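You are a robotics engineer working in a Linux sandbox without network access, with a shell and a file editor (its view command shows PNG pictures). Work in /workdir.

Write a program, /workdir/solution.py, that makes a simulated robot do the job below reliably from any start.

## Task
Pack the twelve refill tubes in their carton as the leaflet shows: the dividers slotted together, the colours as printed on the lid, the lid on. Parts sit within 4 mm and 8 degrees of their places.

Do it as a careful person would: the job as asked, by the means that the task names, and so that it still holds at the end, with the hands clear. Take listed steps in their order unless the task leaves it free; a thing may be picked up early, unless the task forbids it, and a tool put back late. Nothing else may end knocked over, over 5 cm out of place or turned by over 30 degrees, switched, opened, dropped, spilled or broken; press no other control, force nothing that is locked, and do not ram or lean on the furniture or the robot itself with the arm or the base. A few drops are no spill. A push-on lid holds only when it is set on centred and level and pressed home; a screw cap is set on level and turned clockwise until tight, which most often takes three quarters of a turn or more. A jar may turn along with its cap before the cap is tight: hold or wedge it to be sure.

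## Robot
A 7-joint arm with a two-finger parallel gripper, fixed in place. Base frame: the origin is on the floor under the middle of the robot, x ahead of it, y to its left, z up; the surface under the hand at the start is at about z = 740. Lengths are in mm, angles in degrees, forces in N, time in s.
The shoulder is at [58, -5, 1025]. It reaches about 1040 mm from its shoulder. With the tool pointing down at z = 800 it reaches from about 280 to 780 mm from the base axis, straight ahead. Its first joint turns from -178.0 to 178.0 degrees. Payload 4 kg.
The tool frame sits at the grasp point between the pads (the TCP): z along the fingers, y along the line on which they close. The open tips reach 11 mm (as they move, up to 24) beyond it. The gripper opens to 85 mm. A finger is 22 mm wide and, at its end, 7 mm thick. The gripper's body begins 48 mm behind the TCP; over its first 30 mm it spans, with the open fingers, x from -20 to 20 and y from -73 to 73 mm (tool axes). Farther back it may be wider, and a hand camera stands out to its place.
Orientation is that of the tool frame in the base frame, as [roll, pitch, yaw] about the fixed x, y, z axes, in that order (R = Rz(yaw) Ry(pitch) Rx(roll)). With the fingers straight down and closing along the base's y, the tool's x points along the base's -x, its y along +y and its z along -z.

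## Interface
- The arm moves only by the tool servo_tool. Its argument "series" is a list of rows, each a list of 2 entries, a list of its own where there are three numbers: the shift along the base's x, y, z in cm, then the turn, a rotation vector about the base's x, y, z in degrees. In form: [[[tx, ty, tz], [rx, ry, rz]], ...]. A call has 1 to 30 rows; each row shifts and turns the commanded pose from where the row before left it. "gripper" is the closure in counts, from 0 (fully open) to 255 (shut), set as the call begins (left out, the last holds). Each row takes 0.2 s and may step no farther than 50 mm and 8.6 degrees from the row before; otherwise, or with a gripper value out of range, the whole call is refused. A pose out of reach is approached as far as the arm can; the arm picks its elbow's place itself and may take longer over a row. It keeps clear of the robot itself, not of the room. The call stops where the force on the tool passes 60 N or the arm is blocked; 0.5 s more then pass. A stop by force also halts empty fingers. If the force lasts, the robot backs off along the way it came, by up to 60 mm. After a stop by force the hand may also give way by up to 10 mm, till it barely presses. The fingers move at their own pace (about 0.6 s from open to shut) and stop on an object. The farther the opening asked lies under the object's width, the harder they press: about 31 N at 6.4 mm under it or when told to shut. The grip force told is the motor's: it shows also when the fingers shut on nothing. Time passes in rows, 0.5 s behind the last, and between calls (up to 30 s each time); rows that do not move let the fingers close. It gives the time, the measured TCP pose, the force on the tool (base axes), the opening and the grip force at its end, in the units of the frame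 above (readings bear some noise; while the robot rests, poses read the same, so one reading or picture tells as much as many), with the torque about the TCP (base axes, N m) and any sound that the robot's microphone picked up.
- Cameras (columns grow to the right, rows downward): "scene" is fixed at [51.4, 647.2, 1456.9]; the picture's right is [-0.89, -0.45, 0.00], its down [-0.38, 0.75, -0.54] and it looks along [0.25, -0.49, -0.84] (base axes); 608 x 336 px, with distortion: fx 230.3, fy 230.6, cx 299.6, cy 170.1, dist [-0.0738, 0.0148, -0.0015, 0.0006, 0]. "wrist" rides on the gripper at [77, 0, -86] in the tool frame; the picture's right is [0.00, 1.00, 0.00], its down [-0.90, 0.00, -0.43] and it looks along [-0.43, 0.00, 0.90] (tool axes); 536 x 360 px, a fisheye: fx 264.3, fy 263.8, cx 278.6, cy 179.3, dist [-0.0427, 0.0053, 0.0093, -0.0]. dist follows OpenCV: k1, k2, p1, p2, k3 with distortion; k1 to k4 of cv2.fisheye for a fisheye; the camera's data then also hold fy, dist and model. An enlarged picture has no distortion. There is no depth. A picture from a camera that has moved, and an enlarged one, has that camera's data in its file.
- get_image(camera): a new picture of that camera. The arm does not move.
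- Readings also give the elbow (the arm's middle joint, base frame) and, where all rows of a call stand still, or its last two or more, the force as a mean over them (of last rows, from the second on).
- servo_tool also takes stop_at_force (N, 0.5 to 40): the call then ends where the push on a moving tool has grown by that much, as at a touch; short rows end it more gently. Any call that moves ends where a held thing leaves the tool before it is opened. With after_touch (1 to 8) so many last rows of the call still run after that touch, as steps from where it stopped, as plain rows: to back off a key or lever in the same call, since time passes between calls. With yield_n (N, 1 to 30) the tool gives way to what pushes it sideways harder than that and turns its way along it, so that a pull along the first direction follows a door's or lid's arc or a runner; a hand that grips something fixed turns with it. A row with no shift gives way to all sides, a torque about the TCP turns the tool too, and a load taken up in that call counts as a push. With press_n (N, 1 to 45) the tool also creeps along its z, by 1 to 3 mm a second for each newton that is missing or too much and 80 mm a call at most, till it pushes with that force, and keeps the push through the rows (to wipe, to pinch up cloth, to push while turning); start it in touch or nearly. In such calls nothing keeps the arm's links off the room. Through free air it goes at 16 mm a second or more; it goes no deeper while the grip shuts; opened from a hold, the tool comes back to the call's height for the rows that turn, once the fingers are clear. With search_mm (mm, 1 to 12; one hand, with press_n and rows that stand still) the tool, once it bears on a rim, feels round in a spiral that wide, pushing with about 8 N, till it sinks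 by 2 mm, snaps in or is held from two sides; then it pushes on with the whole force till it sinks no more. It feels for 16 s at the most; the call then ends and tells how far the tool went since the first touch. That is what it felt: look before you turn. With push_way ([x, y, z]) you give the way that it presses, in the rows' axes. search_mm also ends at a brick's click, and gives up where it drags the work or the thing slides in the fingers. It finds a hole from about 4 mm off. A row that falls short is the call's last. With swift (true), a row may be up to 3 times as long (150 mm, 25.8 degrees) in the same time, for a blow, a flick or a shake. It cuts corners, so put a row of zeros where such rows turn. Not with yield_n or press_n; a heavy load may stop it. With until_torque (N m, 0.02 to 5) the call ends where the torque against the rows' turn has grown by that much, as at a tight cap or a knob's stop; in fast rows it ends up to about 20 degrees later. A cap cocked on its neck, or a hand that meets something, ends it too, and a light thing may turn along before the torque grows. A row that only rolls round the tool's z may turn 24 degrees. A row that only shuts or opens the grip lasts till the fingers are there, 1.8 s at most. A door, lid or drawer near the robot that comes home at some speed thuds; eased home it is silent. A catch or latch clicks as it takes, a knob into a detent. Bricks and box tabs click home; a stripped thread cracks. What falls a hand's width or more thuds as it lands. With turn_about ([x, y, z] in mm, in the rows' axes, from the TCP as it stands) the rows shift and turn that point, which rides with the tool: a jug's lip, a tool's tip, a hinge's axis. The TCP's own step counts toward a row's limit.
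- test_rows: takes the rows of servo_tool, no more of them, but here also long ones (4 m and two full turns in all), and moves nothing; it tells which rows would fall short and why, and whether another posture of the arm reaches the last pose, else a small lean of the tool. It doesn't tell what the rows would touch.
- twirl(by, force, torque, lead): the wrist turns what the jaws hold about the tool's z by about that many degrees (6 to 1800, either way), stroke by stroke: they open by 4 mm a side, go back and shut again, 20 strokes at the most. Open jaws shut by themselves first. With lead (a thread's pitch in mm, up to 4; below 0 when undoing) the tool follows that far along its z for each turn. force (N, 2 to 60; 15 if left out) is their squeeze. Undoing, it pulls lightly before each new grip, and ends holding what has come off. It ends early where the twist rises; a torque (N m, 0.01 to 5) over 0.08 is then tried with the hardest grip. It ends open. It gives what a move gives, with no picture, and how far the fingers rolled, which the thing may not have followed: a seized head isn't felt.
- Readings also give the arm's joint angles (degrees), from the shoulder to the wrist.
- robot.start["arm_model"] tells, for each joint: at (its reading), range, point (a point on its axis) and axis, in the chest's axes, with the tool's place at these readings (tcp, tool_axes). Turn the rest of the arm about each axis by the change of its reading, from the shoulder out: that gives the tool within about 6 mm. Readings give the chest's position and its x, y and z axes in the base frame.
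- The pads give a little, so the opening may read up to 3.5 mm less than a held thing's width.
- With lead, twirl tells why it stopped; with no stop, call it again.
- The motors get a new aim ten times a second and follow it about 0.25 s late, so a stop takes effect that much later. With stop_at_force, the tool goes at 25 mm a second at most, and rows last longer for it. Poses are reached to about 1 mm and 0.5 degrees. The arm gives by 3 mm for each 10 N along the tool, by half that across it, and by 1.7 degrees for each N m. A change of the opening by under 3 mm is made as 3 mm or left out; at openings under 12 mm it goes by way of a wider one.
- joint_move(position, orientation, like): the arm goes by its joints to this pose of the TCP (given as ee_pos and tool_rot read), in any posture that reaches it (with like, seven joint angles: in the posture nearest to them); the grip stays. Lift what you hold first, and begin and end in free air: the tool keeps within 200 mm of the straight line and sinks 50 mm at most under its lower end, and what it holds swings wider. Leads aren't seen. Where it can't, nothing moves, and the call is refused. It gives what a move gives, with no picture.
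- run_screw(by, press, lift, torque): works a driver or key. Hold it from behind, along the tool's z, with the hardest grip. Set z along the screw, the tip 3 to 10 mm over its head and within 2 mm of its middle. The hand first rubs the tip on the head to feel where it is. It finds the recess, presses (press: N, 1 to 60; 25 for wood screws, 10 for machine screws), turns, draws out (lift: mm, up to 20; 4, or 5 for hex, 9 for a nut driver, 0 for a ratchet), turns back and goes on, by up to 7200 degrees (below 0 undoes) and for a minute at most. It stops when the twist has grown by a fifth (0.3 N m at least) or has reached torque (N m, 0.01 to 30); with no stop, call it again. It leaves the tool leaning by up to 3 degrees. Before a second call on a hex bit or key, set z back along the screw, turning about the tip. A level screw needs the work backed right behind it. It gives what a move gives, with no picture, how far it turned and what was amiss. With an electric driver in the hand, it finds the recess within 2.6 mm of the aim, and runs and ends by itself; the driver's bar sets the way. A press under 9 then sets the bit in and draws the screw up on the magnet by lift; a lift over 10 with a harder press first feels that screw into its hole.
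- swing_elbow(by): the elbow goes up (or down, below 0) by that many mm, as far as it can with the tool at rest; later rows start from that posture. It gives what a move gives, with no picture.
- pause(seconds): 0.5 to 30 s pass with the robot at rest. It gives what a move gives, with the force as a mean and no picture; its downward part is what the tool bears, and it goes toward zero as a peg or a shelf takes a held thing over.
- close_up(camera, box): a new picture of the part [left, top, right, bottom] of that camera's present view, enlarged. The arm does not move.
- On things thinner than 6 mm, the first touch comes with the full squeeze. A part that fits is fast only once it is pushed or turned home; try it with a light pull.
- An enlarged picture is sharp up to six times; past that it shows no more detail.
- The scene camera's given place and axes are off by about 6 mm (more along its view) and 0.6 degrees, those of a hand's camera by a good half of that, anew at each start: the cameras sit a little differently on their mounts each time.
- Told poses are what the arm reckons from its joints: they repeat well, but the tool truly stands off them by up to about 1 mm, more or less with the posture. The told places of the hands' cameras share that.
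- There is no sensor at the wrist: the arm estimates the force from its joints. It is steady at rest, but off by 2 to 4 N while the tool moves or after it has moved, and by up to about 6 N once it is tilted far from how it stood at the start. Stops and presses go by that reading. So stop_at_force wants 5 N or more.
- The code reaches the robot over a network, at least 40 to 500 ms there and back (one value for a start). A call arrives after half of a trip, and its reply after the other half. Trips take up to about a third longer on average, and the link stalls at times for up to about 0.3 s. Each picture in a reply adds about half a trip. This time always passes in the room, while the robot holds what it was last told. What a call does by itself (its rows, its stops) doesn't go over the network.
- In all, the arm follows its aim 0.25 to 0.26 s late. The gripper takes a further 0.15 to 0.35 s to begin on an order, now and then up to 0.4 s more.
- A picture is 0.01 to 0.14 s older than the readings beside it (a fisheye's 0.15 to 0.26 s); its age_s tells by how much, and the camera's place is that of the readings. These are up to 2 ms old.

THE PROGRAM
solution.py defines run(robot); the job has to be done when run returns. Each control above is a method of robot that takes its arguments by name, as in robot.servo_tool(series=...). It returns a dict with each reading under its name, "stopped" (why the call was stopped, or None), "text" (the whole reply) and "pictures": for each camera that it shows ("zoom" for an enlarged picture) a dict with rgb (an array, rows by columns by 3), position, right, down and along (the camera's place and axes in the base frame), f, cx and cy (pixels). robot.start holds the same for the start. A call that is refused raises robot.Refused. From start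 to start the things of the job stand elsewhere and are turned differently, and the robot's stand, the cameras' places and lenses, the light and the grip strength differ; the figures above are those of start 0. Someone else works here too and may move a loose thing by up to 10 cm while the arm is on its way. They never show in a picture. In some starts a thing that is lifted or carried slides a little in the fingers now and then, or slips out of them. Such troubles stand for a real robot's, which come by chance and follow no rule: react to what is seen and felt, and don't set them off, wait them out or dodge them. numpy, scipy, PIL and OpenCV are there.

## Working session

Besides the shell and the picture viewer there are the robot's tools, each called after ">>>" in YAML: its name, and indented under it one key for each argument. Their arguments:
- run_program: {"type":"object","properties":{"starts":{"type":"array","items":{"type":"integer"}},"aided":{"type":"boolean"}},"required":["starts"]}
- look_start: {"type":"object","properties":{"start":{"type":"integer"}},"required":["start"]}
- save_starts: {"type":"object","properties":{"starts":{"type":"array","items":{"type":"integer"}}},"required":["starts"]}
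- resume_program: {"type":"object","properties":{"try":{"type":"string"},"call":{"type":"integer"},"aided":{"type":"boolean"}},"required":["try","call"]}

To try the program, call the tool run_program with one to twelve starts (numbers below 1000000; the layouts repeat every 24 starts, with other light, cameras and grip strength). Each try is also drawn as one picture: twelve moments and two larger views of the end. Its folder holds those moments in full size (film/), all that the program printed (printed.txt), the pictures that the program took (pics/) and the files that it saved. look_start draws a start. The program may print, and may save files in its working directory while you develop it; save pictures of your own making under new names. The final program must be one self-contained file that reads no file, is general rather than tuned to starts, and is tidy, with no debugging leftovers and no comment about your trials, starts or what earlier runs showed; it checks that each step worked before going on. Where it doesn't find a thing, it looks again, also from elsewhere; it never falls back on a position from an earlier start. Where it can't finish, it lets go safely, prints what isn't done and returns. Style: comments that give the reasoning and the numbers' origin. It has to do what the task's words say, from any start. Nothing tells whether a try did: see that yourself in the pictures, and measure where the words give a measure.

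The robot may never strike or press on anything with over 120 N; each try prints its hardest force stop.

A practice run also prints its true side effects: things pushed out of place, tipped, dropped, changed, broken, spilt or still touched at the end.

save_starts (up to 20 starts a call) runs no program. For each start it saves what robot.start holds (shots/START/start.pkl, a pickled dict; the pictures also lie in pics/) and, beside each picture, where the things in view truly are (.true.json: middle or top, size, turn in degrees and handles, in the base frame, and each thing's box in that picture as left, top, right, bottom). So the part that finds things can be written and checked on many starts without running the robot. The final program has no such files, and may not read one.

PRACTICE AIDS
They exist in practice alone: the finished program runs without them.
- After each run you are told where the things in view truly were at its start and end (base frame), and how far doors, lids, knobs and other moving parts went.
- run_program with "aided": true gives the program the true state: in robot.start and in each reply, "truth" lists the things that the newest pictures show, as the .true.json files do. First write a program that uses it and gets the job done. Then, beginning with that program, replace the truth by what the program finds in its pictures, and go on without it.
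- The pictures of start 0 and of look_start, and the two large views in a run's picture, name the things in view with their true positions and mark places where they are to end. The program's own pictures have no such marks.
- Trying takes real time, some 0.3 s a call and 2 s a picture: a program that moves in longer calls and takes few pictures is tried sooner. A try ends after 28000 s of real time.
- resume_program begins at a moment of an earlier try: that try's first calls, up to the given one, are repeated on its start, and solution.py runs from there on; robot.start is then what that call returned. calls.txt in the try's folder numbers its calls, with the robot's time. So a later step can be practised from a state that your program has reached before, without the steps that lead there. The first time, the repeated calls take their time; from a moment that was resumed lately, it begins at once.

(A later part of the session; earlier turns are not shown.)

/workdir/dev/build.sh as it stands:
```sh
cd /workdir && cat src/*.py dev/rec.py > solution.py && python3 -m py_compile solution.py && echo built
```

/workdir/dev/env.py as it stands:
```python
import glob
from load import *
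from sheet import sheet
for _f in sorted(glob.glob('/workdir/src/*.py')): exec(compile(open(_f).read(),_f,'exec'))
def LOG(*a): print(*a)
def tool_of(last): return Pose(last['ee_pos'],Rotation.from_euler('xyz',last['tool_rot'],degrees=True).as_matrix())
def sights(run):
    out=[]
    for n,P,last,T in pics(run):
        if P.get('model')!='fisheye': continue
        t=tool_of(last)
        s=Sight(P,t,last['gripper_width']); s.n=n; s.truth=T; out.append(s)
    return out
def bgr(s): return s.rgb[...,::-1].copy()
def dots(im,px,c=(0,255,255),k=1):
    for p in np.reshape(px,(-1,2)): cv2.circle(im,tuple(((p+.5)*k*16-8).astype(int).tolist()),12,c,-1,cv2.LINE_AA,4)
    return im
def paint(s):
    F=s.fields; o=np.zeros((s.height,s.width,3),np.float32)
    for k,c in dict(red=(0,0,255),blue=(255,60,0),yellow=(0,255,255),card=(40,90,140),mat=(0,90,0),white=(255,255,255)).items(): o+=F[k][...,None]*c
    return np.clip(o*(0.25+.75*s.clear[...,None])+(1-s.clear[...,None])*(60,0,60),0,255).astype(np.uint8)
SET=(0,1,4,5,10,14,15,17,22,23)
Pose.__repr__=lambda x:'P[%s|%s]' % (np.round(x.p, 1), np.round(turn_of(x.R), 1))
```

>>> run_program:
  starts: [1056,1057,1058,1059,1060,1061,1062,1063,1064,1065,1066,1067]

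```text
start 1056: the program ran to its end; ended at 638 s after 338 calls; force stops 0; side effects: none; picture: runs/083_start1056/film.png
truly, at the start (base frame, mm): tube carton middle [468.0, 501.0, 775.0], turned -47.0 degrees; short divider middle [149.0, 510.0, 770.0], turned 64.0 degrees; short divider middle [177.0, 496.0, 770.0], turned 64.0 degrees; short divider middle [206.0, 482.0, 770.0], turned 64.0 degrees; short divider middle [235.0, 468.0, 770.0], turned 64.0 degrees; short divider middle [264.0, 454.0, 770.0], turned 64.0 degrees; long divider middle [201.0, 640.0, 770.0], turned -45.0 degrees; red refill tube middle [595.0, 362.0, 770.0], turned 30.0 degrees; blue refill tube middle [668.0, 13.0, 770.0], turned -82.0 degrees; yellow refill tube middle [827.0, 397.0, 770.0], turned -45.0 degrees; yellow refill tube middle [441.0, 320.0, 770.0], turned -85.0 degrees; red refill tube middle [409.0, 391.0, 770.0], turned 156.0 degrees; blue refill tube middle [716.0, 138.0, 770.0], turned 23.0 degrees; blue refill tube middle [560.0, 216.0, 770.0], turned -140.0 degrees; red refill tube middle [499.0, 112.0, 770.0], turned 149.0 degrees; yellow refill tube middle [333.0, 312.0, 770.0], turned 88.0 degrees
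truly, at the end (base frame, mm): tube carton middle [468.0, 503.0, 775.0], turned -47.0 degrees; tube carton lid middle [468.0, 503.0, 812.0], turned -47.0 degrees; leaflet middle [631.0, 606.0, 873.0], turned -45.0 degrees; short divider holder middle [206.0, 483.0, 752.0], turned 64.0 degrees; long divider holder middle [201.0, 640.0, 752.0], turned -45.0 degrees
Packed.

start 1057: the program ran to its end; ended at 680 s after 357 calls; force stops 0; side effects: none; picture: runs/083_start1057/film.png
truly, at the start (base frame, mm): tube carton middle [350.0, 546.0, 775.0], turned -42.0 degrees; short divider middle [-45.0, 734.0, 770.0], turned 39.0 degrees; short divider middle [-24.0, 709.0, 770.0], turned 39.0 degrees; short divider middle [-4.0, 684.0, 770.0], turned 39.0 degrees; short divider middle [16.0, 660.0, 770.0], turned 39.0 degrees; short divider middle [37.0, 635.0, 770.0], turned 39.0 degrees; long divider middle [94.0, 766.0, 770.0], turned -43.0 degrees; red refill tube middle [357.0, 687.0, 770.0], turned -10.0 degrees; blue refill tube middle [642.0, 443.0, 770.0], turned 38.0 degrees; yellow refill tube middle [332.0, 420.0, 770.0], turned -151.0 degrees; yellow refill tube middle [534.0, 501.0, 770.0], turned 7.0 degrees; red refill tube middle [698.0, 312.0, 770.0], turned -7.0 degrees; blue refill tube middle [180.0, 541.0, 770.0], turned -157.0 degrees; blue refill tube middle [234.0, 414.0, 770.0], turned 69.0 degrees; red refill tube middle [301.0, 342.0, 770.0], turned 154.0 degrees; yellow refill tube middle [621.0, 212.0, 770.0], turned -41.0 degrees
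truly, at the end (base frame, mm): tube carton lid middle [352.0, 545.0, 812.0], turned -43.0 degrees; leaflet middle [489.0, 825.0, 873.0], turned -55.0 degrees; long divider holder middle [94.0, 766.0, 752.0], turned -43.0 degrees; short divider holder middle [-3.0, 682.0, 752.0], turned 40.0 degrees
Packed.

start 1058: the program ran to its end; ended at 705 s after 341 calls; force stops 0; side effects: none; picture: runs/083_start1058/film.png
truly, at the start (base frame, mm): tube carton middle [337.0, 457.0, 775.0], turned -153.0 degrees; short divider middle [38.0, 594.0, 770.0], turned 62.0 degrees; short divider middle [66.0, 579.0, 770.0], turned 62.0 degrees; short divider middle [95.0, 564.0, 770.0], turned 62.0 degrees; short divider middle [123.0, 549.0, 770.0], turned 62.0 degrees; short divider middle [151.0, 534.0, 770.0], turned 62.0 degrees; long divider middle [167.0, 666.0, 770.0], turned -62.0 degrees; red refill tube middle [540.0, 82.0, 770.0], turned -49.0 degrees; blue refill tube middle [642.0, 224.0, 770.0], turned 83.0 degrees; yellow refill tube middle [601.0, 10.0, 770.0], turned 14.0 degrees; yellow refill tube middle [616.0, 300.0, 770.0], turned -100.0 degrees; red refill tube middle [559.0, 151.0, 770.0], turned 19.0 degrees; blue refill tube middle [652.0, 374.0, 770.0], turned -129.0 degrees; blue refill tube middle [434.0, 294.0, 770.0], turned -87.0 degrees; red refill tube middle [374.0, 254.0, 770.0], turned -25.0 degrees; yellow refill tube middle [715.0, 302.0, 770.0], turned -60.0 degrees
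truly, at the end (base frame, mm): tube carton middle [335.0, 458.0, 775.0], turned -153.0 degrees; tube carton lid middle [335.0, 457.0, 812.0], turned -153.0 degrees; long divider holder middle [167.0, 666.0, 752.0], turned -62.0 degrees; short divider holder middle [94.0, 565.0, 752.0], turned 62.0 degrees; leaflet middle [675.0, 616.0, 873.0], turned -53.0 degrees
Packed.

start 1059: the program ran to its end; ended at 700 s after 371 calls; force stops 0; side effects: none; picture: runs/083_start1059/film.png
truly, at the start (base frame, mm): tube carton middle [251.0, 402.0, 775.0], turned 63.0 degrees; short divider middle [-56.0, 603.0, 770.0], turned 55.0 degrees; short divider middle [-30.0, 585.0, 770.0], turned 55.0 degrees; short divider middle [-3.0, 566.0, 770.0], turned 55.0 degrees; short divider middle [23.0, 548.0, 770.0], turned 55.0 degrees; short divider middle [49.0, 529.0, 770.0], turned 55.0 degrees; long divider middle [91.0, 643.0, 770.0], turned -44.0 degrees; red refill tube middle [448.0, 69.0, 770.0], turned -106.0 degrees; blue refill tube middle [523.0, 47.0, 770.0], turned 132.0 degrees; yellow refill tube middle [787.0, 273.0, 770.0], turned 77.0 degrees; yellow refill tube middle [478.0, 263.0, 770.0], turned 136.0 degrees; red refill tube middle [541.0, 235.0, 770.0], turned 176.0 degrees; blue refill tube middle [600.0, 188.0, 770.0], turned 103.0 degrees; blue refill tube middle [519.0, 415.0, 770.0], turned -3.0 degrees; red refill tube middle [527.0, -24.0, 770.0], turned 157.0 degrees; yellow refill tube middle [524.0, 306.0, 770.0], turned -54.0 degrees
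truly, at the end (base frame, mm): tube carton middle [254.0, 406.0, 775.0], turned 62.0 degrees; tube carton lid middle [254.0, 407.0, 812.0], turned -118.0 degrees; long divider holder middle [91.0, 644.0, 752.0], turned -44.0 degrees; short divider holder middle [1.0, 563.0, 752.0], turned 55.0 degrees; leaflet middle [582.0, 607.0, 873.0], turned -49.0 degrees
Again: the red tube was not between the fingers
Again: the yellow tube slipped out of the fingers
Packed.

start 1060: the program ran to its end; ended at 658 s after 338 calls; force stops 0; side effects: none; picture: runs/083_start1060/film.png
truly, at the start (base frame, mm): tube carton middle [314.0, 519.0, 775.0], turned 39.0 degrees; short divider middle [35.0, 663.0, 770.0], turned 47.0 degrees; short divider middle [58.0, 641.0, 770.0], turned 47.0 degrees; short divider middle [82.0, 620.0, 770.0], turned 47.0 degrees; short divider middle [105.0, 598.0, 770.0], turned 47.0 degrees; short divider middle [129.0, 576.0, 770.0], turned 47.0 degrees; long divider middle [133.0, 710.0, 770.0], turned -48.0 degrees; red refill tube middle [488.0, 217.0, 770.0], turned 41.0 degrees; blue refill tube middle [808.0, 396.0, 770.0], turned -51.0 degrees; yellow refill tube middle [552.0, 186.0, 770.0], turned -19.0 degrees; yellow refill tube middle [650.0, 157.0, 770.0], turned 139.0 degrees; red refill tube middle [479.0, 489.0, 770.0], turned 55.0 degrees; blue refill tube middle [452.0, 389.0, 770.0], turned -17.0 degrees; blue refill tube middle [593.0, 245.0, 770.0], turned 35.0 degrees; red refill tube middle [572.0, 389.0, 770.0], turned -78.0 degrees; yellow refill tube middle [546.0, 275.0, 770.0], turned 143.0 degrees
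truly, at the end (base frame, mm): tube carton middle [317.0, 524.0, 775.0], turned 38.0 degrees; tube carton lid middle [316.0, 525.0, 812.0], turned 38.0 degrees; short divider holder middle [83.0, 619.0, 752.0], turned 47.0 degrees; long divider holder middle [134.0, 710.0, 752.0], turned -48.0 degrees; leaflet middle [647.0, 633.0, 873.0], turned -48.0 degrees
Packed.

start 1061: the program ran to its end; ended at 599 s after 335 calls; force stops 0; side effects: none; picture: runs/083_start1061/film.png
truly, at the start (base frame, mm): tube carton middle [578.0, 160.0, 775.0], turned -83.0 degrees; short divider middle [397.0, 539.0, 770.0], turned -10.0 degrees; short divider middle [391.0, 507.0, 770.0], turned -10.0 degrees; short divider middle [385.0, 476.0, 770.0], turned -10.0 degrees; short divider middle [379.0, 445.0, 770.0], turned -10.0 degrees; short divider middle [373.0, 413.0, 770.0], turned -10.0 degrees; long divider middle [496.0, 469.0, 770.0], turned -81.0 degrees; red refill tube middle [327.0, -106.0, 770.0], turned -176.0 degrees; blue refill tube middle [513.0, -247.0, 770.0], turned 4.0 degrees; yellow refill tube middle [654.0, -257.0, 770.0], turned 115.0 degrees; yellow refill tube middle [330.0, -271.0, 770.0], turned -76.0 degrees; red refill tube middle [378.0, -48.0, 770.0], turned -41.0 degrees; blue refill tube middle [483.0, -86.0, 770.0], turned -100.0 degrees; blue refill tube middle [566.0, -150.0, 770.0], turned 49.0 degrees; red refill tube middle [371.0, -192.0, 770.0], turned 103.0 degrees; yellow refill tube middle [383.0, 157.0, 770.0], turned 157.0 degrees
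truly, at the end (base frame, mm): tube carton middle [580.0, 159.0, 775.0], turned -83.0 degrees; tube carton lid middle [580.0, 160.0, 812.0], turned -83.0 degrees; leaflet middle [788.0, 110.0, 873.0], turned -95.0 degrees; long divider holder middle [496.0, 469.0, 752.0], turned -82.0 degrees; short divider holder middle [385.0, 474.0, 752.0], turned -10.0 degrees
Packed.

start 1062: the program ran to its end; ended at 654 s after 344 calls; force stops 0; side effects: none; picture: runs/083_start1062/film.png
truly, at the start (base frame, mm): tube carton middle [232.0, 496.0, 775.0], turned -43.0 degrees; short divider middle [-74.0, 620.0, 770.0], turned 41.0 degrees; short divider middle [-53.0, 596.0, 770.0], turned 41.0 degrees; short divider middle [-32.0, 572.0, 770.0], turned 41.0 degrees; short divider middle [-11.0, 548.0, 770.0], turned 41.0 degrees; short divider middle [10.0, 524.0, 770.0], turned 41.0 degrees; long divider middle [-6.0, 697.0, 770.0], turned -43.0 degrees; red refill tube middle [553.0, 255.0, 770.0], turned 144.0 degrees; blue refill tube middle [425.0, 306.0, 770.0], turned -40.0 degrees; yellow refill tube middle [585.0, 195.0, 770.0], turned 41.0 degrees; yellow refill tube middle [428.0, 103.0, 770.0], turned 70.0 degrees; red refill tube middle [374.0, 182.0, 770.0], turned -60.0 degrees; blue refill tube middle [103.0, 452.0, 770.0], turned 135.0 degrees; blue refill tube middle [283.0, 307.0, 770.0], turned -171.0 degrees; red refill tube middle [504.0, 215.0, 770.0], turned -25.0 degrees; yellow refill tube middle [310.0, 598.0, 770.0], turned -152.0 degrees
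truly, at the end (base frame, mm): tube carton lid middle [233.0, 497.0, 812.0], turned 137.0 degrees; leaflet middle [454.0, 700.0, 873.0], turned -51.0 degrees; short divider holder middle [-31.0, 571.0, 752.0], turned 40.0 degrees; long divider holder middle [-6.0, 697.0, 752.0], turned -43.0 degrees
Packed.

start 1063: the program ran to its end; ended at 667 s after 342 calls; force stops 0; side effects: none; picture: runs/083_start1063/film.png
truly, at the start (base frame, mm): tube carton middle [335.0, 497.0, 775.0], turned -56.0 degrees; short divider middle [32.0, 581.0, 770.0], turned 30.0 degrees; short divider middle [48.0, 553.0, 770.0], turned 30.0 degrees; short divider middle [64.0, 526.0, 770.0], turned 30.0 degrees; short divider middle [81.0, 498.0, 770.0], turned 30.0 degrees; short divider middle [97.0, 471.0, 770.0], turned 30.0 degrees; long divider middle [66.0, 684.0, 770.0], turned -47.0 degrees; red refill tube middle [256.0, 326.0, 770.0], turned -139.0 degrees; blue refill tube middle [617.0, 234.0, 770.0], turned -178.0 degrees; yellow refill tube middle [529.0, 277.0, 770.0], turned -167.0 degrees; yellow refill tube middle [538.0, 385.0, 770.0], turned 29.0 degrees; red refill tube middle [319.0, 211.0, 770.0], turned 108.0 degrees; blue refill tube middle [607.0, 404.0, 770.0], turned -104.0 degrees; blue refill tube middle [332.0, 327.0, 770.0], turned -69.0 degrees; red refill tube middle [445.0, 118.0, 770.0], turned 34.0 degrees; yellow refill tube middle [490.0, 556.0, 770.0], turned -48.0 degrees
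truly, at the end (base frame, mm): tube carton lid middle [336.0, 500.0, 812.0], turned 124.0 degrees; leaflet middle [529.0, 734.0, 873.0], turned -46.0 degrees; short divider holder middle [65.0, 525.0, 752.0], turned 30.0 degrees; long divider holder middle [66.0, 684.0, 752.0], turned -47.0 degrees
Packed.

start 1064: the program ran to its end; ended at 611 s after 341 calls; force stops 0; side effects: none; picture: runs/083_start1064/film.png
truly, at the start (base frame, mm): tube carton middle [406.0, 492.0, 775.0], turned -45.0 degrees; short divider middle [80.0, 635.0, 770.0], turned 19.0 degrees; short divider middle [91.0, 605.0, 770.0], turned 19.0 degrees; short divider middle [102.0, 575.0, 770.0], turned 19.0 degrees; short divider middle [112.0, 545.0, 770.0], turned 19.0 degrees; short divider middle [123.0, 515.0, 770.0], turned 19.0 degrees; long divider middle [184.0, 671.0, 770.0], turned -47.0 degrees; red refill tube middle [505.0, 546.0, 770.0], turned 155.0 degrees; blue refill tube middle [504.0, 147.0, 770.0], turned 178.0 degrees; yellow refill tube middle [307.0, 419.0, 770.0], turned -172.0 degrees; yellow refill tube middle [601.0, 75.0, 770.0], turned -77.0 degrees; red refill tube middle [259.0, 377.0, 770.0], turned 58.0 degrees; blue refill tube middle [679.0, 284.0, 770.0], turned 156.0 degrees; blue refill tube middle [438.0, 301.0, 770.0], turned -49.0 degrees; red refill tube middle [586.0, 284.0, 770.0], turned 18.0 degrees; yellow refill tube middle [532.0, 234.0, 770.0], turned 8.0 degrees
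truly, at the end (base frame, mm): tube carton middle [407.0, 494.0, 775.0], turned -45.0 degrees; tube carton lid middle [406.0, 494.0, 812.0], turned 135.0 degrees; leaflet middle [597.0, 668.0, 873.0], turned -44.0 degrees; long divider holder middle [184.0, 671.0, 752.0], turned -48.0 degrees; short divider holder middle [102.0, 573.0, 752.0], turned 19.0 degrees
Packed.

start 1065: the program ran to its end; ended at 736 s after 345 calls; force stops 0; side effects: none; picture: runs/083_start1065/film.png
truly, at the start (base frame, mm): tube carton middle [446.0, 541.0, 775.0], turned -50.0 degrees; short divider middle [81.0, 624.0, 770.0], turned 68.0 degrees; short divider middle [110.0, 613.0, 770.0], turned 68.0 degrees; short divider middle [140.0, 601.0, 770.0], turned 68.0 degrees; short divider middle [170.0, 589.0, 770.0], turned 68.0 degrees; short divider middle [200.0, 577.0, 770.0], turned 68.0 degrees; long divider middle [204.0, 704.0, 770.0], turned -39.0 degrees; red refill tube middle [659.0, 211.0, 770.0], turned -43.0 degrees; blue refill tube middle [652.0, 322.0, 770.0], turned 125.0 degrees; yellow refill tube middle [659.0, 422.0, 770.0], turned 164.0 degrees; yellow refill tube middle [713.0, 253.0, 770.0], turned -100.0 degrees; red refill tube middle [395.0, 404.0, 770.0], turned 138.0 degrees; blue refill tube middle [308.0, 363.0, 770.0], turned -62.0 degrees; blue refill tube middle [540.0, 328.0, 770.0], turned -38.0 degrees; red refill tube middle [562.0, 130.0, 770.0], turned 16.0 degrees; yellow refill tube middle [422.0, 275.0, 770.0], turned -98.0 degrees
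truly, at the end (base frame, mm): tube carton middle [446.0, 540.0, 775.0], turned -51.0 degrees; tube carton lid middle [446.0, 540.0, 812.0], turned -51.0 degrees; leaflet middle [697.0, 717.0, 873.0], turned -40.0 degrees; long divider holder middle [204.0, 704.0, 752.0], turned -40.0 degrees; short divider holder middle [136.0, 603.0, 752.0], turned 68.0 degrees
Packed.

start 1066: the program ran to its end; ended at 593 s after 339 calls; force stops 0; side effects: none; picture: runs/083_start1066/film.png
truly, at the start (base frame, mm): tube carton middle [413.0, 473.0, 775.0], turned -106.0 degrees; short divider middle [33.0, 642.0, 770.0], turned 42.0 degrees; short divider middle [54.0, 618.0, 770.0], turned 42.0 degrees; short divider middle [76.0, 594.0, 770.0], turned 42.0 degrees; short divider middle [98.0, 571.0, 770.0], turned 42.0 degrees; short divider middle [119.0, 547.0, 770.0], turned 42.0 degrees; long divider middle [166.0, 666.0, 770.0], turned -43.0 degrees; red refill tube middle [299.0, 320.0, 770.0], turned 80.0 degrees; blue refill tube middle [709.0, 213.0, 770.0], turned 106.0 degrees; yellow refill tube middle [543.0, 216.0, 770.0], turned 20.0 degrees; yellow refill tube middle [616.0, 397.0, 770.0], turned 38.0 degrees; red refill tube middle [795.0, 380.0, 770.0], turned 3.0 degrees; blue refill tube middle [557.0, 371.0, 770.0], turned 109.0 degrees; blue refill tube middle [743.0, 71.0, 770.0], turned 174.0 degrees; red refill tube middle [603.0, 170.0, 770.0], turned -21.0 degrees; yellow refill tube middle [729.0, 291.0, 770.0], turned 77.0 degrees
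truly, at the end (base frame, mm): tube carton middle [414.0, 476.0, 775.0], turned -106.0 degrees; tube carton lid middle [413.0, 477.0, 812.0], turned 74.0 degrees; leaflet middle [685.0, 625.0, 873.0], turned -46.0 degrees; long divider holder middle [167.0, 666.0, 752.0], turned -43.0 degrees; short divider holder middle [77.0, 593.0, 752.0], turned 42.0 degrees
Packed.

start 1067: the program ran to its end; ended at 647 s after 342 calls; force stops 0; side effects: none; picture: runs/083_start1067/film.png
truly, at the start (base frame, mm): tube carton middle [359.0, 405.0, 775.0], turned -46.0 degrees; short divider middle [-40.0, 571.0, 770.0], turned 43.0 degrees; short divider middle [-18.0, 548.0, 770.0], turned 43.0 degrees; short divider middle [4.0, 525.0, 770.0], turned 43.0 degrees; short divider middle [26.0, 501.0, 770.0], turned 43.0 degrees; short divider middle [48.0, 478.0, 770.0], turned 43.0 degrees; long divider middle [62.0, 602.0, 770.0], turned -40.0 degrees; red refill tube middle [523.0, 139.0, 770.0], turned -174.0 degrees; blue refill tube middle [319.0, 210.0, 770.0], turned -31.0 degrees; yellow refill tube middle [224.0, 407.0, 770.0], turned -45.0 degrees; yellow refill tube middle [515.0, 16.0, 770.0], turned -4.0 degrees; red refill tube middle [613.0, 219.0, 770.0], turned -86.0 degrees; blue refill tube middle [274.0, 255.0, 770.0], turned 50.0 degrees; blue refill tube middle [464.0, 448.0, 770.0], turned -12.0 degrees; red refill tube middle [517.0, 238.0, 770.0], turned -114.0 degrees; yellow refill tube middle [644.0, 289.0, 770.0], turned -138.0 degrees
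truly, at the end (base frame, mm): tube carton middle [359.0, 407.0, 775.0], turned -46.0 degrees; tube carton lid middle [360.0, 406.0, 812.0], turned 134.0 degrees; leaflet middle [590.0, 569.0, 873.0], turned -50.0 degrees; long divider holder middle [62.0, 602.0, 752.0], turned -40.0 degrees; short divider holder middle [2.0, 527.0, 752.0], turned 43.0 degrees
Packed.
```

```bash
cd /workdir; python3 dev/verify.py 083 1056:468,503,-47 1057:352,545,-43 1058:335,458,-153 1059:254,406,62 1060:317,524,38 1061:580,159,-83 1062:233,497,-43 1063:336,500,-56 1064:407,494,-45 1065:446,540,-51 1066:414,476,-106 1067:359,407,-46
```

```text
1056 BRYYBRRBYYRB ?RY???RBY???
1057 BRYYBRRBYYRB ??R?????B??B
1058 BRYYBRRBYYRB ?R?????B????
1059 BRYYBRRBYYRB ????B?????R?
1060 BRYYBRRBYYRB ???YBR??????
1061 BRYYBRRBYYRB BRY???RBY??B
1062 BRYYBRRBYYRB ?R?????B????
1063 BRYYBRRBYYRB ?R??????????
1064 BRYYBRRBYYRB ???B?????R??
1065 BRYYBRRBYYRB ?B??B?????R?
1066 BRYYB?RBYYR? BRY???RBY???
1067 BRYYBRRBYYRB BRY???RBY???
```

View /workdir/tmp/v.png

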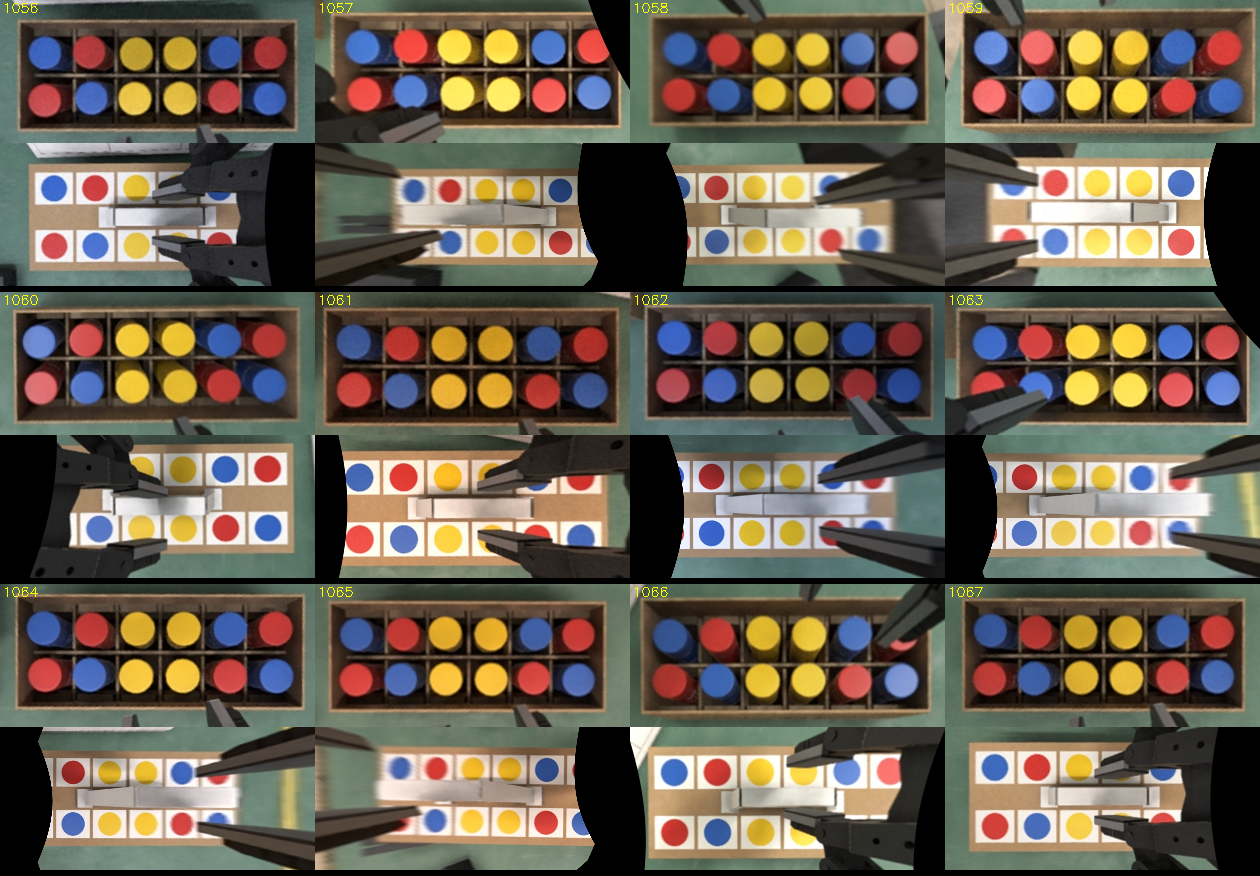

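```bash
cd /workdir; ls runs/081_start303/pics | head -6; ls runs/083_start1056/pics | head -4; cat dev/final.py; sed -n 1,200p dev/rec.py | head -70
```

```text
000_scene.json
000_scene.png
000_wrist.json
000_wrist.png
003_wrist.json
003_wrist.png
000_scene.json
000_scene.png
000_wrist.json
000_wrist.png
from env import *
import re
for run in sys.argv[1:]:
    best={}
    C=calls(run); carton=None; T=[]
    for n,_,_,r in C:
        t=r.get('truth') or []
        k=[x for x in t if 'refill tube' in x['name'] and abs(x['centre'][2]-773)<1.5]
        if len(k)>=len(T) and any(x['name']=='tube carton' for x in t): T=k; carton=[x for x in t if x['name']=='tube carton'][0]
    if not carton: print(run,'no truth'); continue
    P=Pose.flat(*carton['centre'],carton['yaw']); o=[]
    L=np.array([P.local(x['centre'])[:2] for x in T]).reshape(-1,2)
    for x,l in zip(T,L):
        u=(np.round(l[0]/44-.5)+.5)*44; v=np.sign(l[1])*22.25
        o.append((v,u,x['name'][0],*(l-(u,v))))
    o.sort()
    print(run,len(o),' '.join(f"{c}({a:.0f},{b:.0f})" for v,u,c,a,b in o),'max %.1f'%max([np.hypot(a,b) for *_,a,b in o] or [0]))

# ======== development only
import pickle as _pk, time as _tm
_f = open('log.txt', 'w')
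def LOG(*a):
    with np.printoptions(precision=2, suppress=True, linewidth=200):
        _f.write(' '.join(('%.2f' % x if isinstance(x, float) and abs(x) < 1 else '%.1f' % x if isinstance(x, float) else 'P[%s|%s]' % (np.round(x.p, 1), np.round(turn_of(x.R), 1)) if isinstance(x, Pose) else str(x)) for x in a) + '\n'); _f.flush()
_P = []
_init = Packer.__init__
def _new(s, robot): _init(s, robot); _P.append(s)
Packer.__init__ = _new
def _things(b): return b.parts + [b.carton, b.leaflet, *b.racks]
def _pp(p): return p and (p.p.tolist(), p.R.tolist())
def _state():
    if not _P: return None
    k = _P[0]; b = k.bench
    return dict(things=[(_pp(t.pose), bool(t.known), bool(t.packed), bool(t.lost), t.places.index(t.place) if getattr(t, 'place', None) else None) for t in _things(b)],
                colours=b.lid.colours, home=_pp(b.lid.home), table=float(b.table), bare=b.bare is not None and b.bare.tolist(), brink=b.brink is not None and b.brink.tolist(), slots=[d.slot for d in b.dividers], mount=k.mount.tolist(), mat=k.mat is not None and k.mat.tolist(),
                held=b.held and _things(b).index(b.held), grip=b.grip and (_pp(b.grip), b.grip.width, b.grip.spread, b.grip.release))
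def _restore(k, S):
    b = k.bench; P = lambda p: p and Pose(*p)
    for t, (pose, t.known, t.packed, t.lost, place) in zip(_things(b), S['things']):
        t.pose = P(pose)
        if place is not None: t.place = t.places[place]
    b.lid.colours, b.lid.home, b.table, b.bare = S['colours'], P(S['home']), S['table'], np.array(S['bare'])
    b.brink = np.array(S.get('brink') or [[[-2e3,-2e3]],[[2e3,-2e3]],[[2e3,2e3]],[[-2e3,2e3]]], np.float32)
    if b.brink.ndim == 3: b.brink = ConvexHull(b.brink[:, 0]).equations
    for d, slot in zip(b.dividers, S.get('slots', [])): d.slot = slot
    k.mount, k.mat = np.array(S['mount']), np.array(S['mat'])
    if S['held'] is not None: b.held, b.grip = _things(b)[S["held"]], Grip(P(S['grip'][0]), *S['grip'][1:])
    LOG('mount', k.mount, b.carton.pose)
class Rec:
    def __init__(s, robot):
        s._r = robot; s.start = robot.start; s.Refused = robot.Refused; s.n = 0; s.last = robot.start
        s.f = open('calls.pkl', 'wb'); _pk.dump((0, 'start', {}, dict(robot.start)), s.f); s.f.flush()
    def __getattr__(s, name):
        def call(**kw):
            s.n += 1
            r = getattr(s._r, name)(**kw)
            _pk.dump((s.n, name, kw, dict(r, state=_state())), s.f); s.f.flush()
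            if 'ee_pos' in r:
                extra = [l for l in r['text'].split('\n') if not l.startswith(('time_s', 'ee_pos', 'tool_rot', 'contact_f', 'ft_t', 'gripper_', 'joint', 'elbow', 'chest', 'mean force'))]
                LOG('  #%d' % s.n, name[:5], len(kw.get('series', [])), ' '.join('%s=%s' % (k[:4], v) for k, v in kw.items() if k != 'series'), 't%.0f' % r['time_s'], *r['ee_pos'], '|', *[int(x) for x in r['tool_rot']], 'F', *[int(x) for x in r['contact_force']], 'w', r['gripper_width'], 'g%d' % r['gripper_force'], 'q', *[int(q) for q in r['joint angles']], ' | '.join(e[:110] for e in extra))
            else:
                LOG('  #%d' % s.n, name, kw.get('camera', ''))
            return r
        return call
_run = run
def run(robot):
    import builtins, traceback
    def _p(*a): LOG('PRINT', *a); builtins.print(*a)
    globals()['print'] = _p
    t = _tm.time()
    try: _run(Rec(robot))
    except Exception: LOG(traceback.format_exc()); raise
    finally: LOG('real', _tm.time() - t, 'cpu', _tm.process_time())
```

```bash
cd /workdir; cmp solution.py dev/final_4.py && sh dev/build.sh
```

```text
built
```

>>> run_program:
  starts: [312,314,317,319,322,325,330,335]
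  aided: true

```text
start 312: the program ran to its end; ended at 658 s after 330 calls; force stops 0; side effects: none; picture: runs/084_start312/film.png
truly, at the start (base frame, mm): tube carton middle [468.0, 501.0, 775.0], turned -47.0 degrees; short divider middle [149.0, 510.0, 770.0], turned 64.0 degrees; short divider middle [177.0, 496.0, 770.0], turned 64.0 degrees; short divider middle [206.0, 482.0, 770.0], turned 64.0 degrees; short divider middle [235.0, 468.0, 770.0], turned 64.0 degrees; short divider middle [264.0, 454.0, 770.0], turned 64.0 degrees; long divider middle [201.0, 640.0, 770.0], turned -45.0 degrees; red refill tube middle [595.0, 362.0, 770.0], turned 30.0 degrees; blue refill tube middle [668.0, 13.0, 770.0], turned -82.0 degrees; yellow refill tube middle [827.0, 397.0, 770.0], turned -45.0 degrees; yellow refill tube middle [441.0, 320.0, 770.0], turned -85.0 degrees; red refill tube middle [409.0, 391.0, 770.0], turned 156.0 degrees; blue refill tube middle [716.0, 138.0, 770.0], turned 23.0 degrees; blue refill tube middle [560.0, 216.0, 770.0], turned -140.0 degrees; red refill tube middle [499.0, 112.0, 770.0], turned 149.0 degrees; yellow refill tube middle [333.0, 312.0, 770.0], turned 88.0 degrees
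truly, at the end (base frame, mm): tube carton middle [469.0, 501.0, 775.0], turned -47.0 degrees; short divider middle [410.0, 566.0, 763.0], turned 43.0 degrees; short divider middle [440.0, 534.0, 763.0], turned 43.0 degrees; short divider middle [470.0, 501.0, 763.0], turned 43.0 degrees; short divider middle [499.0, 469.0, 763.0], turned 43.0 degrees; short divider middle [529.0, 437.0, 763.0], turned 43.0 degrees; long divider middle [470.0, 502.0, 763.0], turned -47.0 degrees; red refill tube middle [442.0, 565.0, 773.0], turned -12.0 degrees; blue refill tube middle [528.0, 404.0, 773.0], turned -117.0 degrees; yellow refill tube middle [501.0, 500.0, 773.0], turned -85.0 degrees; yellow refill tube middle [468.0, 470.0, 773.0], turned -72.0 degrees; red refill tube middle [499.0, 436.0, 773.0], turned 148.0 degrees; blue refill tube middle [531.0, 468.0, 773.0], turned 21.0 degrees; blue refill tube middle [412.0, 596.0, 773.0], turned -25.0 degrees; red refill tube middle [561.0, 435.0, 773.0], turned 97.0 degrees; yellow refill tube middle [437.0, 502.0, 773.0], turned 93.0 degrees
Again: the red tube slipped out of the fingers
Stopped (Impasse): there is no way to take the red tube
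Not packed: red tube, lid

start 314: the program ran to its end; ended at 792 s after 390 calls; force stops 0; side effects: none; picture: runs/084_start314/film.png
truly, at the start (base frame, mm): tube carton middle [337.0, 457.0, 775.0], turned -153.0 degrees; short divider middle [38.0, 594.0, 770.0], turned 62.0 degrees; short divider middle [66.0, 579.0, 770.0], turned 62.0 degrees; short divider middle [94.0, 564.0, 770.0], turned 62.0 degrees; short divider middle [123.0, 549.0, 770.0], turned 62.0 degrees; short divider middle [151.0, 534.0, 770.0], turned 62.0 degrees; long divider middle [167.0, 666.0, 770.0], turned -61.0 degrees; red refill tube middle [540.0, 82.0, 770.0], turned -49.0 degrees; blue refill tube middle [642.0, 224.0, 770.0], turned 83.0 degrees; yellow refill tube middle [601.0, 10.0, 770.0], turned 14.0 degrees; yellow refill tube middle [616.0, 300.0, 770.0], turned -100.0 degrees; red refill tube middle [559.0, 151.0, 770.0], turned 19.0 degrees; blue refill tube middle [652.0, 374.0, 770.0], turned -129.0 degrees; blue refill tube middle [434.0, 294.0, 770.0], turned -87.0 degrees; red refill tube middle [373.0, 254.0, 770.0], turned -25.0 degrees; yellow refill tube middle [714.0, 303.0, 770.0], turned -60.0 degrees
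truly, at the end (base frame, mm): tube carton middle [338.0, 454.0, 775.0], turned -151.0 degrees; tube carton lid middle [339.0, 454.0, 812.0], turned -151.0 degrees; short divider holder middle [94.0, 564.0, 752.0], turned 61.0 degrees; long divider holder middle [167.0, 666.0, 752.0], turned -62.0 degrees; leaflet middle [675.0, 616.0, 873.0], turned -53.0 degrees
Again: the short divider slipped out of the fingers
Packed.

start 317: the program ran to its end; ended at 725 s after 350 calls; force stops 0; side effects: none; picture: runs/084_start317/film.png
truly, at the start (base frame, mm): tube carton middle [578.0, 160.0, 775.0], turned -83.0 degrees; short divider middle [397.0, 539.0, 770.0], turned -10.0 degrees; short divider middle [391.0, 507.0, 770.0], turned -10.0 degrees; short divider middle [385.0, 476.0, 770.0], turned -10.0 degrees; short divider middle [379.0, 445.0, 770.0], turned -10.0 degrees; short divider middle [373.0, 413.0, 770.0], turned -10.0 degrees; long divider middle [496.0, 469.0, 770.0], turned -81.0 degrees; red refill tube middle [327.0, -106.0, 770.0], turned -176.0 degrees; blue refill tube middle [513.0, -247.0, 770.0], turned 4.0 degrees; yellow refill tube middle [654.0, -257.0, 770.0], turned 115.0 degrees; yellow refill tube middle [330.0, -271.0, 770.0], turned -76.0 degrees; red refill tube middle [378.0, -48.0, 770.0], turned -41.0 degrees; blue refill tube middle [483.0, -86.0, 770.0], turned -100.0 degrees; blue refill tube middle [566.0, -150.0, 770.0], turned 49.0 degrees; red refill tube middle [371.0, -192.0, 770.0], turned 103.0 degrees; yellow refill tube middle [383.0, 157.0, 770.0], turned 157.0 degrees
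truly, at the end (base frame, mm): tube carton middle [581.0, 160.0, 775.0], turned -83.0 degrees; tube carton lid middle [582.0, 160.0, 812.0], turned -83.0 degrees; leaflet middle [788.0, 110.0, 873.0], turned -95.0 degrees; long divider holder middle [497.0, 469.0, 752.0], turned -82.0 degrees; short divider holder middle [385.0, 475.0, 752.0], turned -11.0 degrees
Packed.

start 319: the program ran to its end; ended at 646 s after 343 calls; force stops 0; side effects: none; picture: runs/084_start319/film.png
truly, at the start (base frame, mm): tube carton middle [335.0, 497.0, 775.0], turned -56.0 degrees; short divider middle [32.0, 581.0, 770.0], turned 30.0 degrees; short divider middle [48.0, 553.0, 770.0], turned 30.0 degrees; short divider middle [64.0, 526.0, 770.0], turned 30.0 degrees; short divider middle [81.0, 498.0, 770.0], turned 30.0 degrees; short divider middle [97.0, 471.0, 770.0], turned 30.0 degrees; long divider middle [66.0, 684.0, 770.0], turned -47.0 degrees; red refill tube middle [256.0, 326.0, 770.0], turned -139.0 degrees; blue refill tube middle [617.0, 234.0, 770.0], turned -178.0 degrees; yellow refill tube middle [529.0, 277.0, 770.0], turned -167.0 degrees; yellow refill tube middle [538.0, 385.0, 770.0], turned 29.0 degrees; red refill tube middle [319.0, 211.0, 770.0], turned 108.0 degrees; blue refill tube middle [607.0, 404.0, 770.0], turned -104.0 degrees; blue refill tube middle [332.0, 327.0, 770.0], turned -69.0 degrees; red refill tube middle [445.0, 118.0, 770.0], turned 34.0 degrees; yellow refill tube middle [490.0, 556.0, 770.0], turned -48.0 degrees
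truly, at the end (base frame, mm): tube carton lid middle [335.0, 499.0, 812.0], turned 125.0 degrees; leaflet middle [529.0, 734.0, 873.0], turned -46.0 degrees; short divider holder middle [65.0, 525.0, 752.0], turned 31.0 degrees; long divider holder middle [66.0, 684.0, 752.0], turned -47.0 degrees
Packed.

start 322: the program ran to its end; ended at 701 s after 362 calls; force stops 0; side effects: none; picture: runs/084_start322/film.png
truly, at the start (base frame, mm): tube carton middle [413.0, 473.0, 775.0], turned -105.0 degrees; short divider middle [33.0, 642.0, 770.0], turned 42.0 degrees; short divider middle [54.0, 618.0, 770.0], turned 42.0 degrees; short divider middle [76.0, 594.0, 770.0], turned 42.0 degrees; short divider middle [97.0, 571.0, 770.0], turned 42.0 degrees; short divider middle [119.0, 547.0, 770.0], turned 42.0 degrees; long divider middle [166.0, 666.0, 770.0], turned -43.0 degrees; red refill tube middle [299.0, 320.0, 770.0], turned 80.0 degrees; blue refill tube middle [709.0, 213.0, 770.0], turned 106.0 degrees; yellow refill tube middle [543.0, 216.0, 770.0], turned 20.0 degrees; yellow refill tube middle [615.0, 397.0, 770.0], turned 38.0 degrees; red refill tube middle [795.0, 380.0, 770.0], turned 4.0 degrees; blue refill tube middle [557.0, 371.0, 770.0], turned 109.0 degrees; blue refill tube middle [743.0, 72.0, 770.0], turned 174.0 degrees; red refill tube middle [603.0, 170.0, 770.0], turned -21.0 degrees; yellow refill tube middle [729.0, 291.0, 770.0], turned 77.0 degrees
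truly, at the end (base frame, mm): tube carton middle [413.0, 474.0, 775.0], turned -106.0 degrees; tube carton lid middle [412.0, 475.0, 812.0], turned 74.0 degrees; leaflet middle [684.0, 625.0, 873.0], turned -46.0 degrees; long divider holder middle [166.0, 666.0, 752.0], turned -43.0 degrees; short divider holder middle [77.0, 593.0, 752.0], turned 42.0 degrees
Packed.

start 325: the program ran to its end; ended at 676 s after 336 calls; force stops 0; side effects: none; picture: runs/084_start325/film.png
truly, at the start (base frame, mm): tube carton middle [346.0, 582.0, 775.0], turned -54.0 degrees; short divider middle [-80.0, 689.0, 770.0], turned 42.0 degrees; short divider middle [-59.0, 665.0, 770.0], turned 42.0 degrees; short divider middle [-37.0, 641.0, 770.0], turned 42.0 degrees; short divider middle [-16.0, 617.0, 770.0], turned 42.0 degrees; short divider middle [5.0, 593.0, 770.0], turned 42.0 degrees; long divider middle [85.0, 656.0, 770.0], turned -34.0 degrees; red refill tube middle [363.0, 388.0, 770.0], turned -134.0 degrees; blue refill tube middle [389.0, 323.0, 770.0], turned -52.0 degrees; yellow refill tube middle [691.0, 411.0, 770.0], turned -17.0 degrees; yellow refill tube middle [533.0, 130.0, 770.0], turned -84.0 degrees; red refill tube middle [588.0, 404.0, 770.0], turned 161.0 degrees; blue refill tube middle [478.0, 424.0, 770.0], turned 93.0 degrees; blue refill tube middle [651.0, 289.0, 770.0], turned 32.0 degrees; red refill tube middle [247.0, 341.0, 770.0], turned -151.0 degrees; yellow refill tube middle [467.0, 212.0, 770.0], turned 130.0 degrees
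truly, at the end (base frame, mm): tube carton lid middle [347.0, 584.0, 812.0], turned -54.0 degrees; leaflet middle [534.0, 705.0, 873.0], turned -51.0 degrees; long divider holder middle [85.0, 656.0, 752.0], turned -34.0 degrees; short divider holder middle [-37.0, 640.0, 752.0], turned 42.0 degrees
Packed.

start 330: the program ran to its end; ended at 678 s after 348 calls; force stops 0; side effects: none; picture: runs/084_start330/film.png
truly, at the start (base frame, mm): tube carton middle [469.0, 325.0, 775.0], turned 129.0 degrees; short divider middle [11.0, 567.0, 770.0], turned 64.0 degrees; short divider middle [40.0, 553.0, 770.0], turned 64.0 degrees; short divider middle [68.0, 539.0, 770.0], turned 64.0 degrees; short divider middle [97.0, 525.0, 770.0], turned 64.0 degrees; short divider middle [126.0, 511.0, 770.0], turned 64.0 degrees; long divider middle [226.0, 541.0, 770.0], turned -53.0 degrees; red refill tube middle [573.0, 122.0, 770.0], turned -100.0 degrees; blue refill tube middle [609.0, 422.0, 770.0], turned -118.0 degrees; yellow refill tube middle [690.0, 273.0, 770.0], turned -16.0 degrees; yellow refill tube middle [434.0, 134.0, 770.0], turned 134.0 degrees; red refill tube middle [644.0, 366.0, 770.0], turned 82.0 degrees; blue refill tube middle [326.0, 301.0, 770.0], turned -45.0 degrees; blue refill tube middle [624.0, -8.0, 770.0], turned 168.0 degrees; red refill tube middle [685.0, 113.0, 770.0], turned 78.0 degrees; yellow refill tube middle [755.0, 243.0, 770.0], turned -153.0 degrees
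truly, at the end (base frame, mm): tube carton middle [471.0, 328.0, 775.0], turned 130.0 degrees; tube carton lid middle [471.0, 328.0, 812.0], turned 130.0 degrees; leaflet middle [591.0, 647.0, 873.0], turned -44.0 degrees; long divider holder middle [226.0, 541.0, 752.0], turned -53.0 degrees
Packed.

start 335: the program ran to its end; ended at 179 s after 78 calls; force stops 0; side effects: none; picture: runs/084_start335/film.png
truly, at the start (base frame, mm): tube carton middle [460.0, -511.0, 775.0], turned 177.0 degrees; short divider middle [764.0, -343.0, 770.0], turned -99.0 degrees; short divider middle [732.0, -338.0, 770.0], turned -99.0 degrees; short divider middle [701.0, -333.0, 770.0], turned -99.0 degrees; short divider middle [669.0, -329.0, 770.0], turned -99.0 degrees; short divider middle [637.0, -324.0, 770.0], turned -99.0 degrees; long divider middle [759.0, -443.0, 770.0], turned 177.0 degrees; red refill tube middle [35.0, -308.0, 770.0], turned 4.0 degrees; blue refill tube middle [43.0, -496.0, 770.0], turned 25.0 degrees; yellow refill tube middle [384.0, -403.0, 770.0], turned 143.0 degrees; yellow refill tube middle [173.0, -564.0, 770.0], turned 4.0 degrees; red refill tube middle [175.0, -492.0, 770.0], turned -179.0 degrees; blue refill tube middle [215.0, -376.0, 770.0], turned -77.0 degrees; blue refill tube middle [280.0, -454.0, 770.0], turned -63.0 degrees; red refill tube middle [115.0, -410.0, 770.0], turned 66.0 degrees; yellow refill tube middle [554.0, -294.0, 770.0], turned -33.0 degrees
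truly, at the end (base frame, mm): tube carton middle [460.0, -511.0, 775.0], turned 177.0 degrees; short divider middle [764.0, -343.0, 770.0], turned -99.0 degrees; short divider middle [732.0, -338.0, 770.0], turned -99.0 degrees; short divider middle [701.0, -333.0, 770.0], turned -99.0 degrees; short divider middle [669.0, -329.0, 770.0], turned -99.0 degrees; short divider middle [637.0, -324.0, 770.0], turned -99.0 degrees; long divider middle [759.0, -443.0, 770.0], turned 177.0 degrees; red refill tube middle [35.0, -308.0, 770.0], turned 4.0 degrees; blue refill tube middle [43.0, -496.0, 770.0], turned 25.0 degrees; yellow refill tube middle [384.0, -403.0, 770.0], turned 143.0 degrees; yellow refill tube middle [173.0, -564.0, 770.0], turned 4.0 degrees; red refill tube middle [175.0, -492.0, 770.0], turned -179.0 degrees; blue refill tube middle [215.0, -376.0, 770.0], turned -77.0 degrees; blue refill tube middle [280.0, -454.0, 770.0], turned -63.0 degrees; red refill tube middle [115.0, -410.0, 770.0], turned 66.0 degrees; yellow refill tube middle [554.0, -294.0, 770.0], turned -33.0 degrees
Stopped (Impasse): the lid was not found
Not packed: short divider, short divider, short divider, short divider, short divider, long divider, red tube, red tube, red tube, red tube, blue tube, blue tube, blue tube, blue tube, yellow tube, yellow tube, yellow tube, yellow tube, lid
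```

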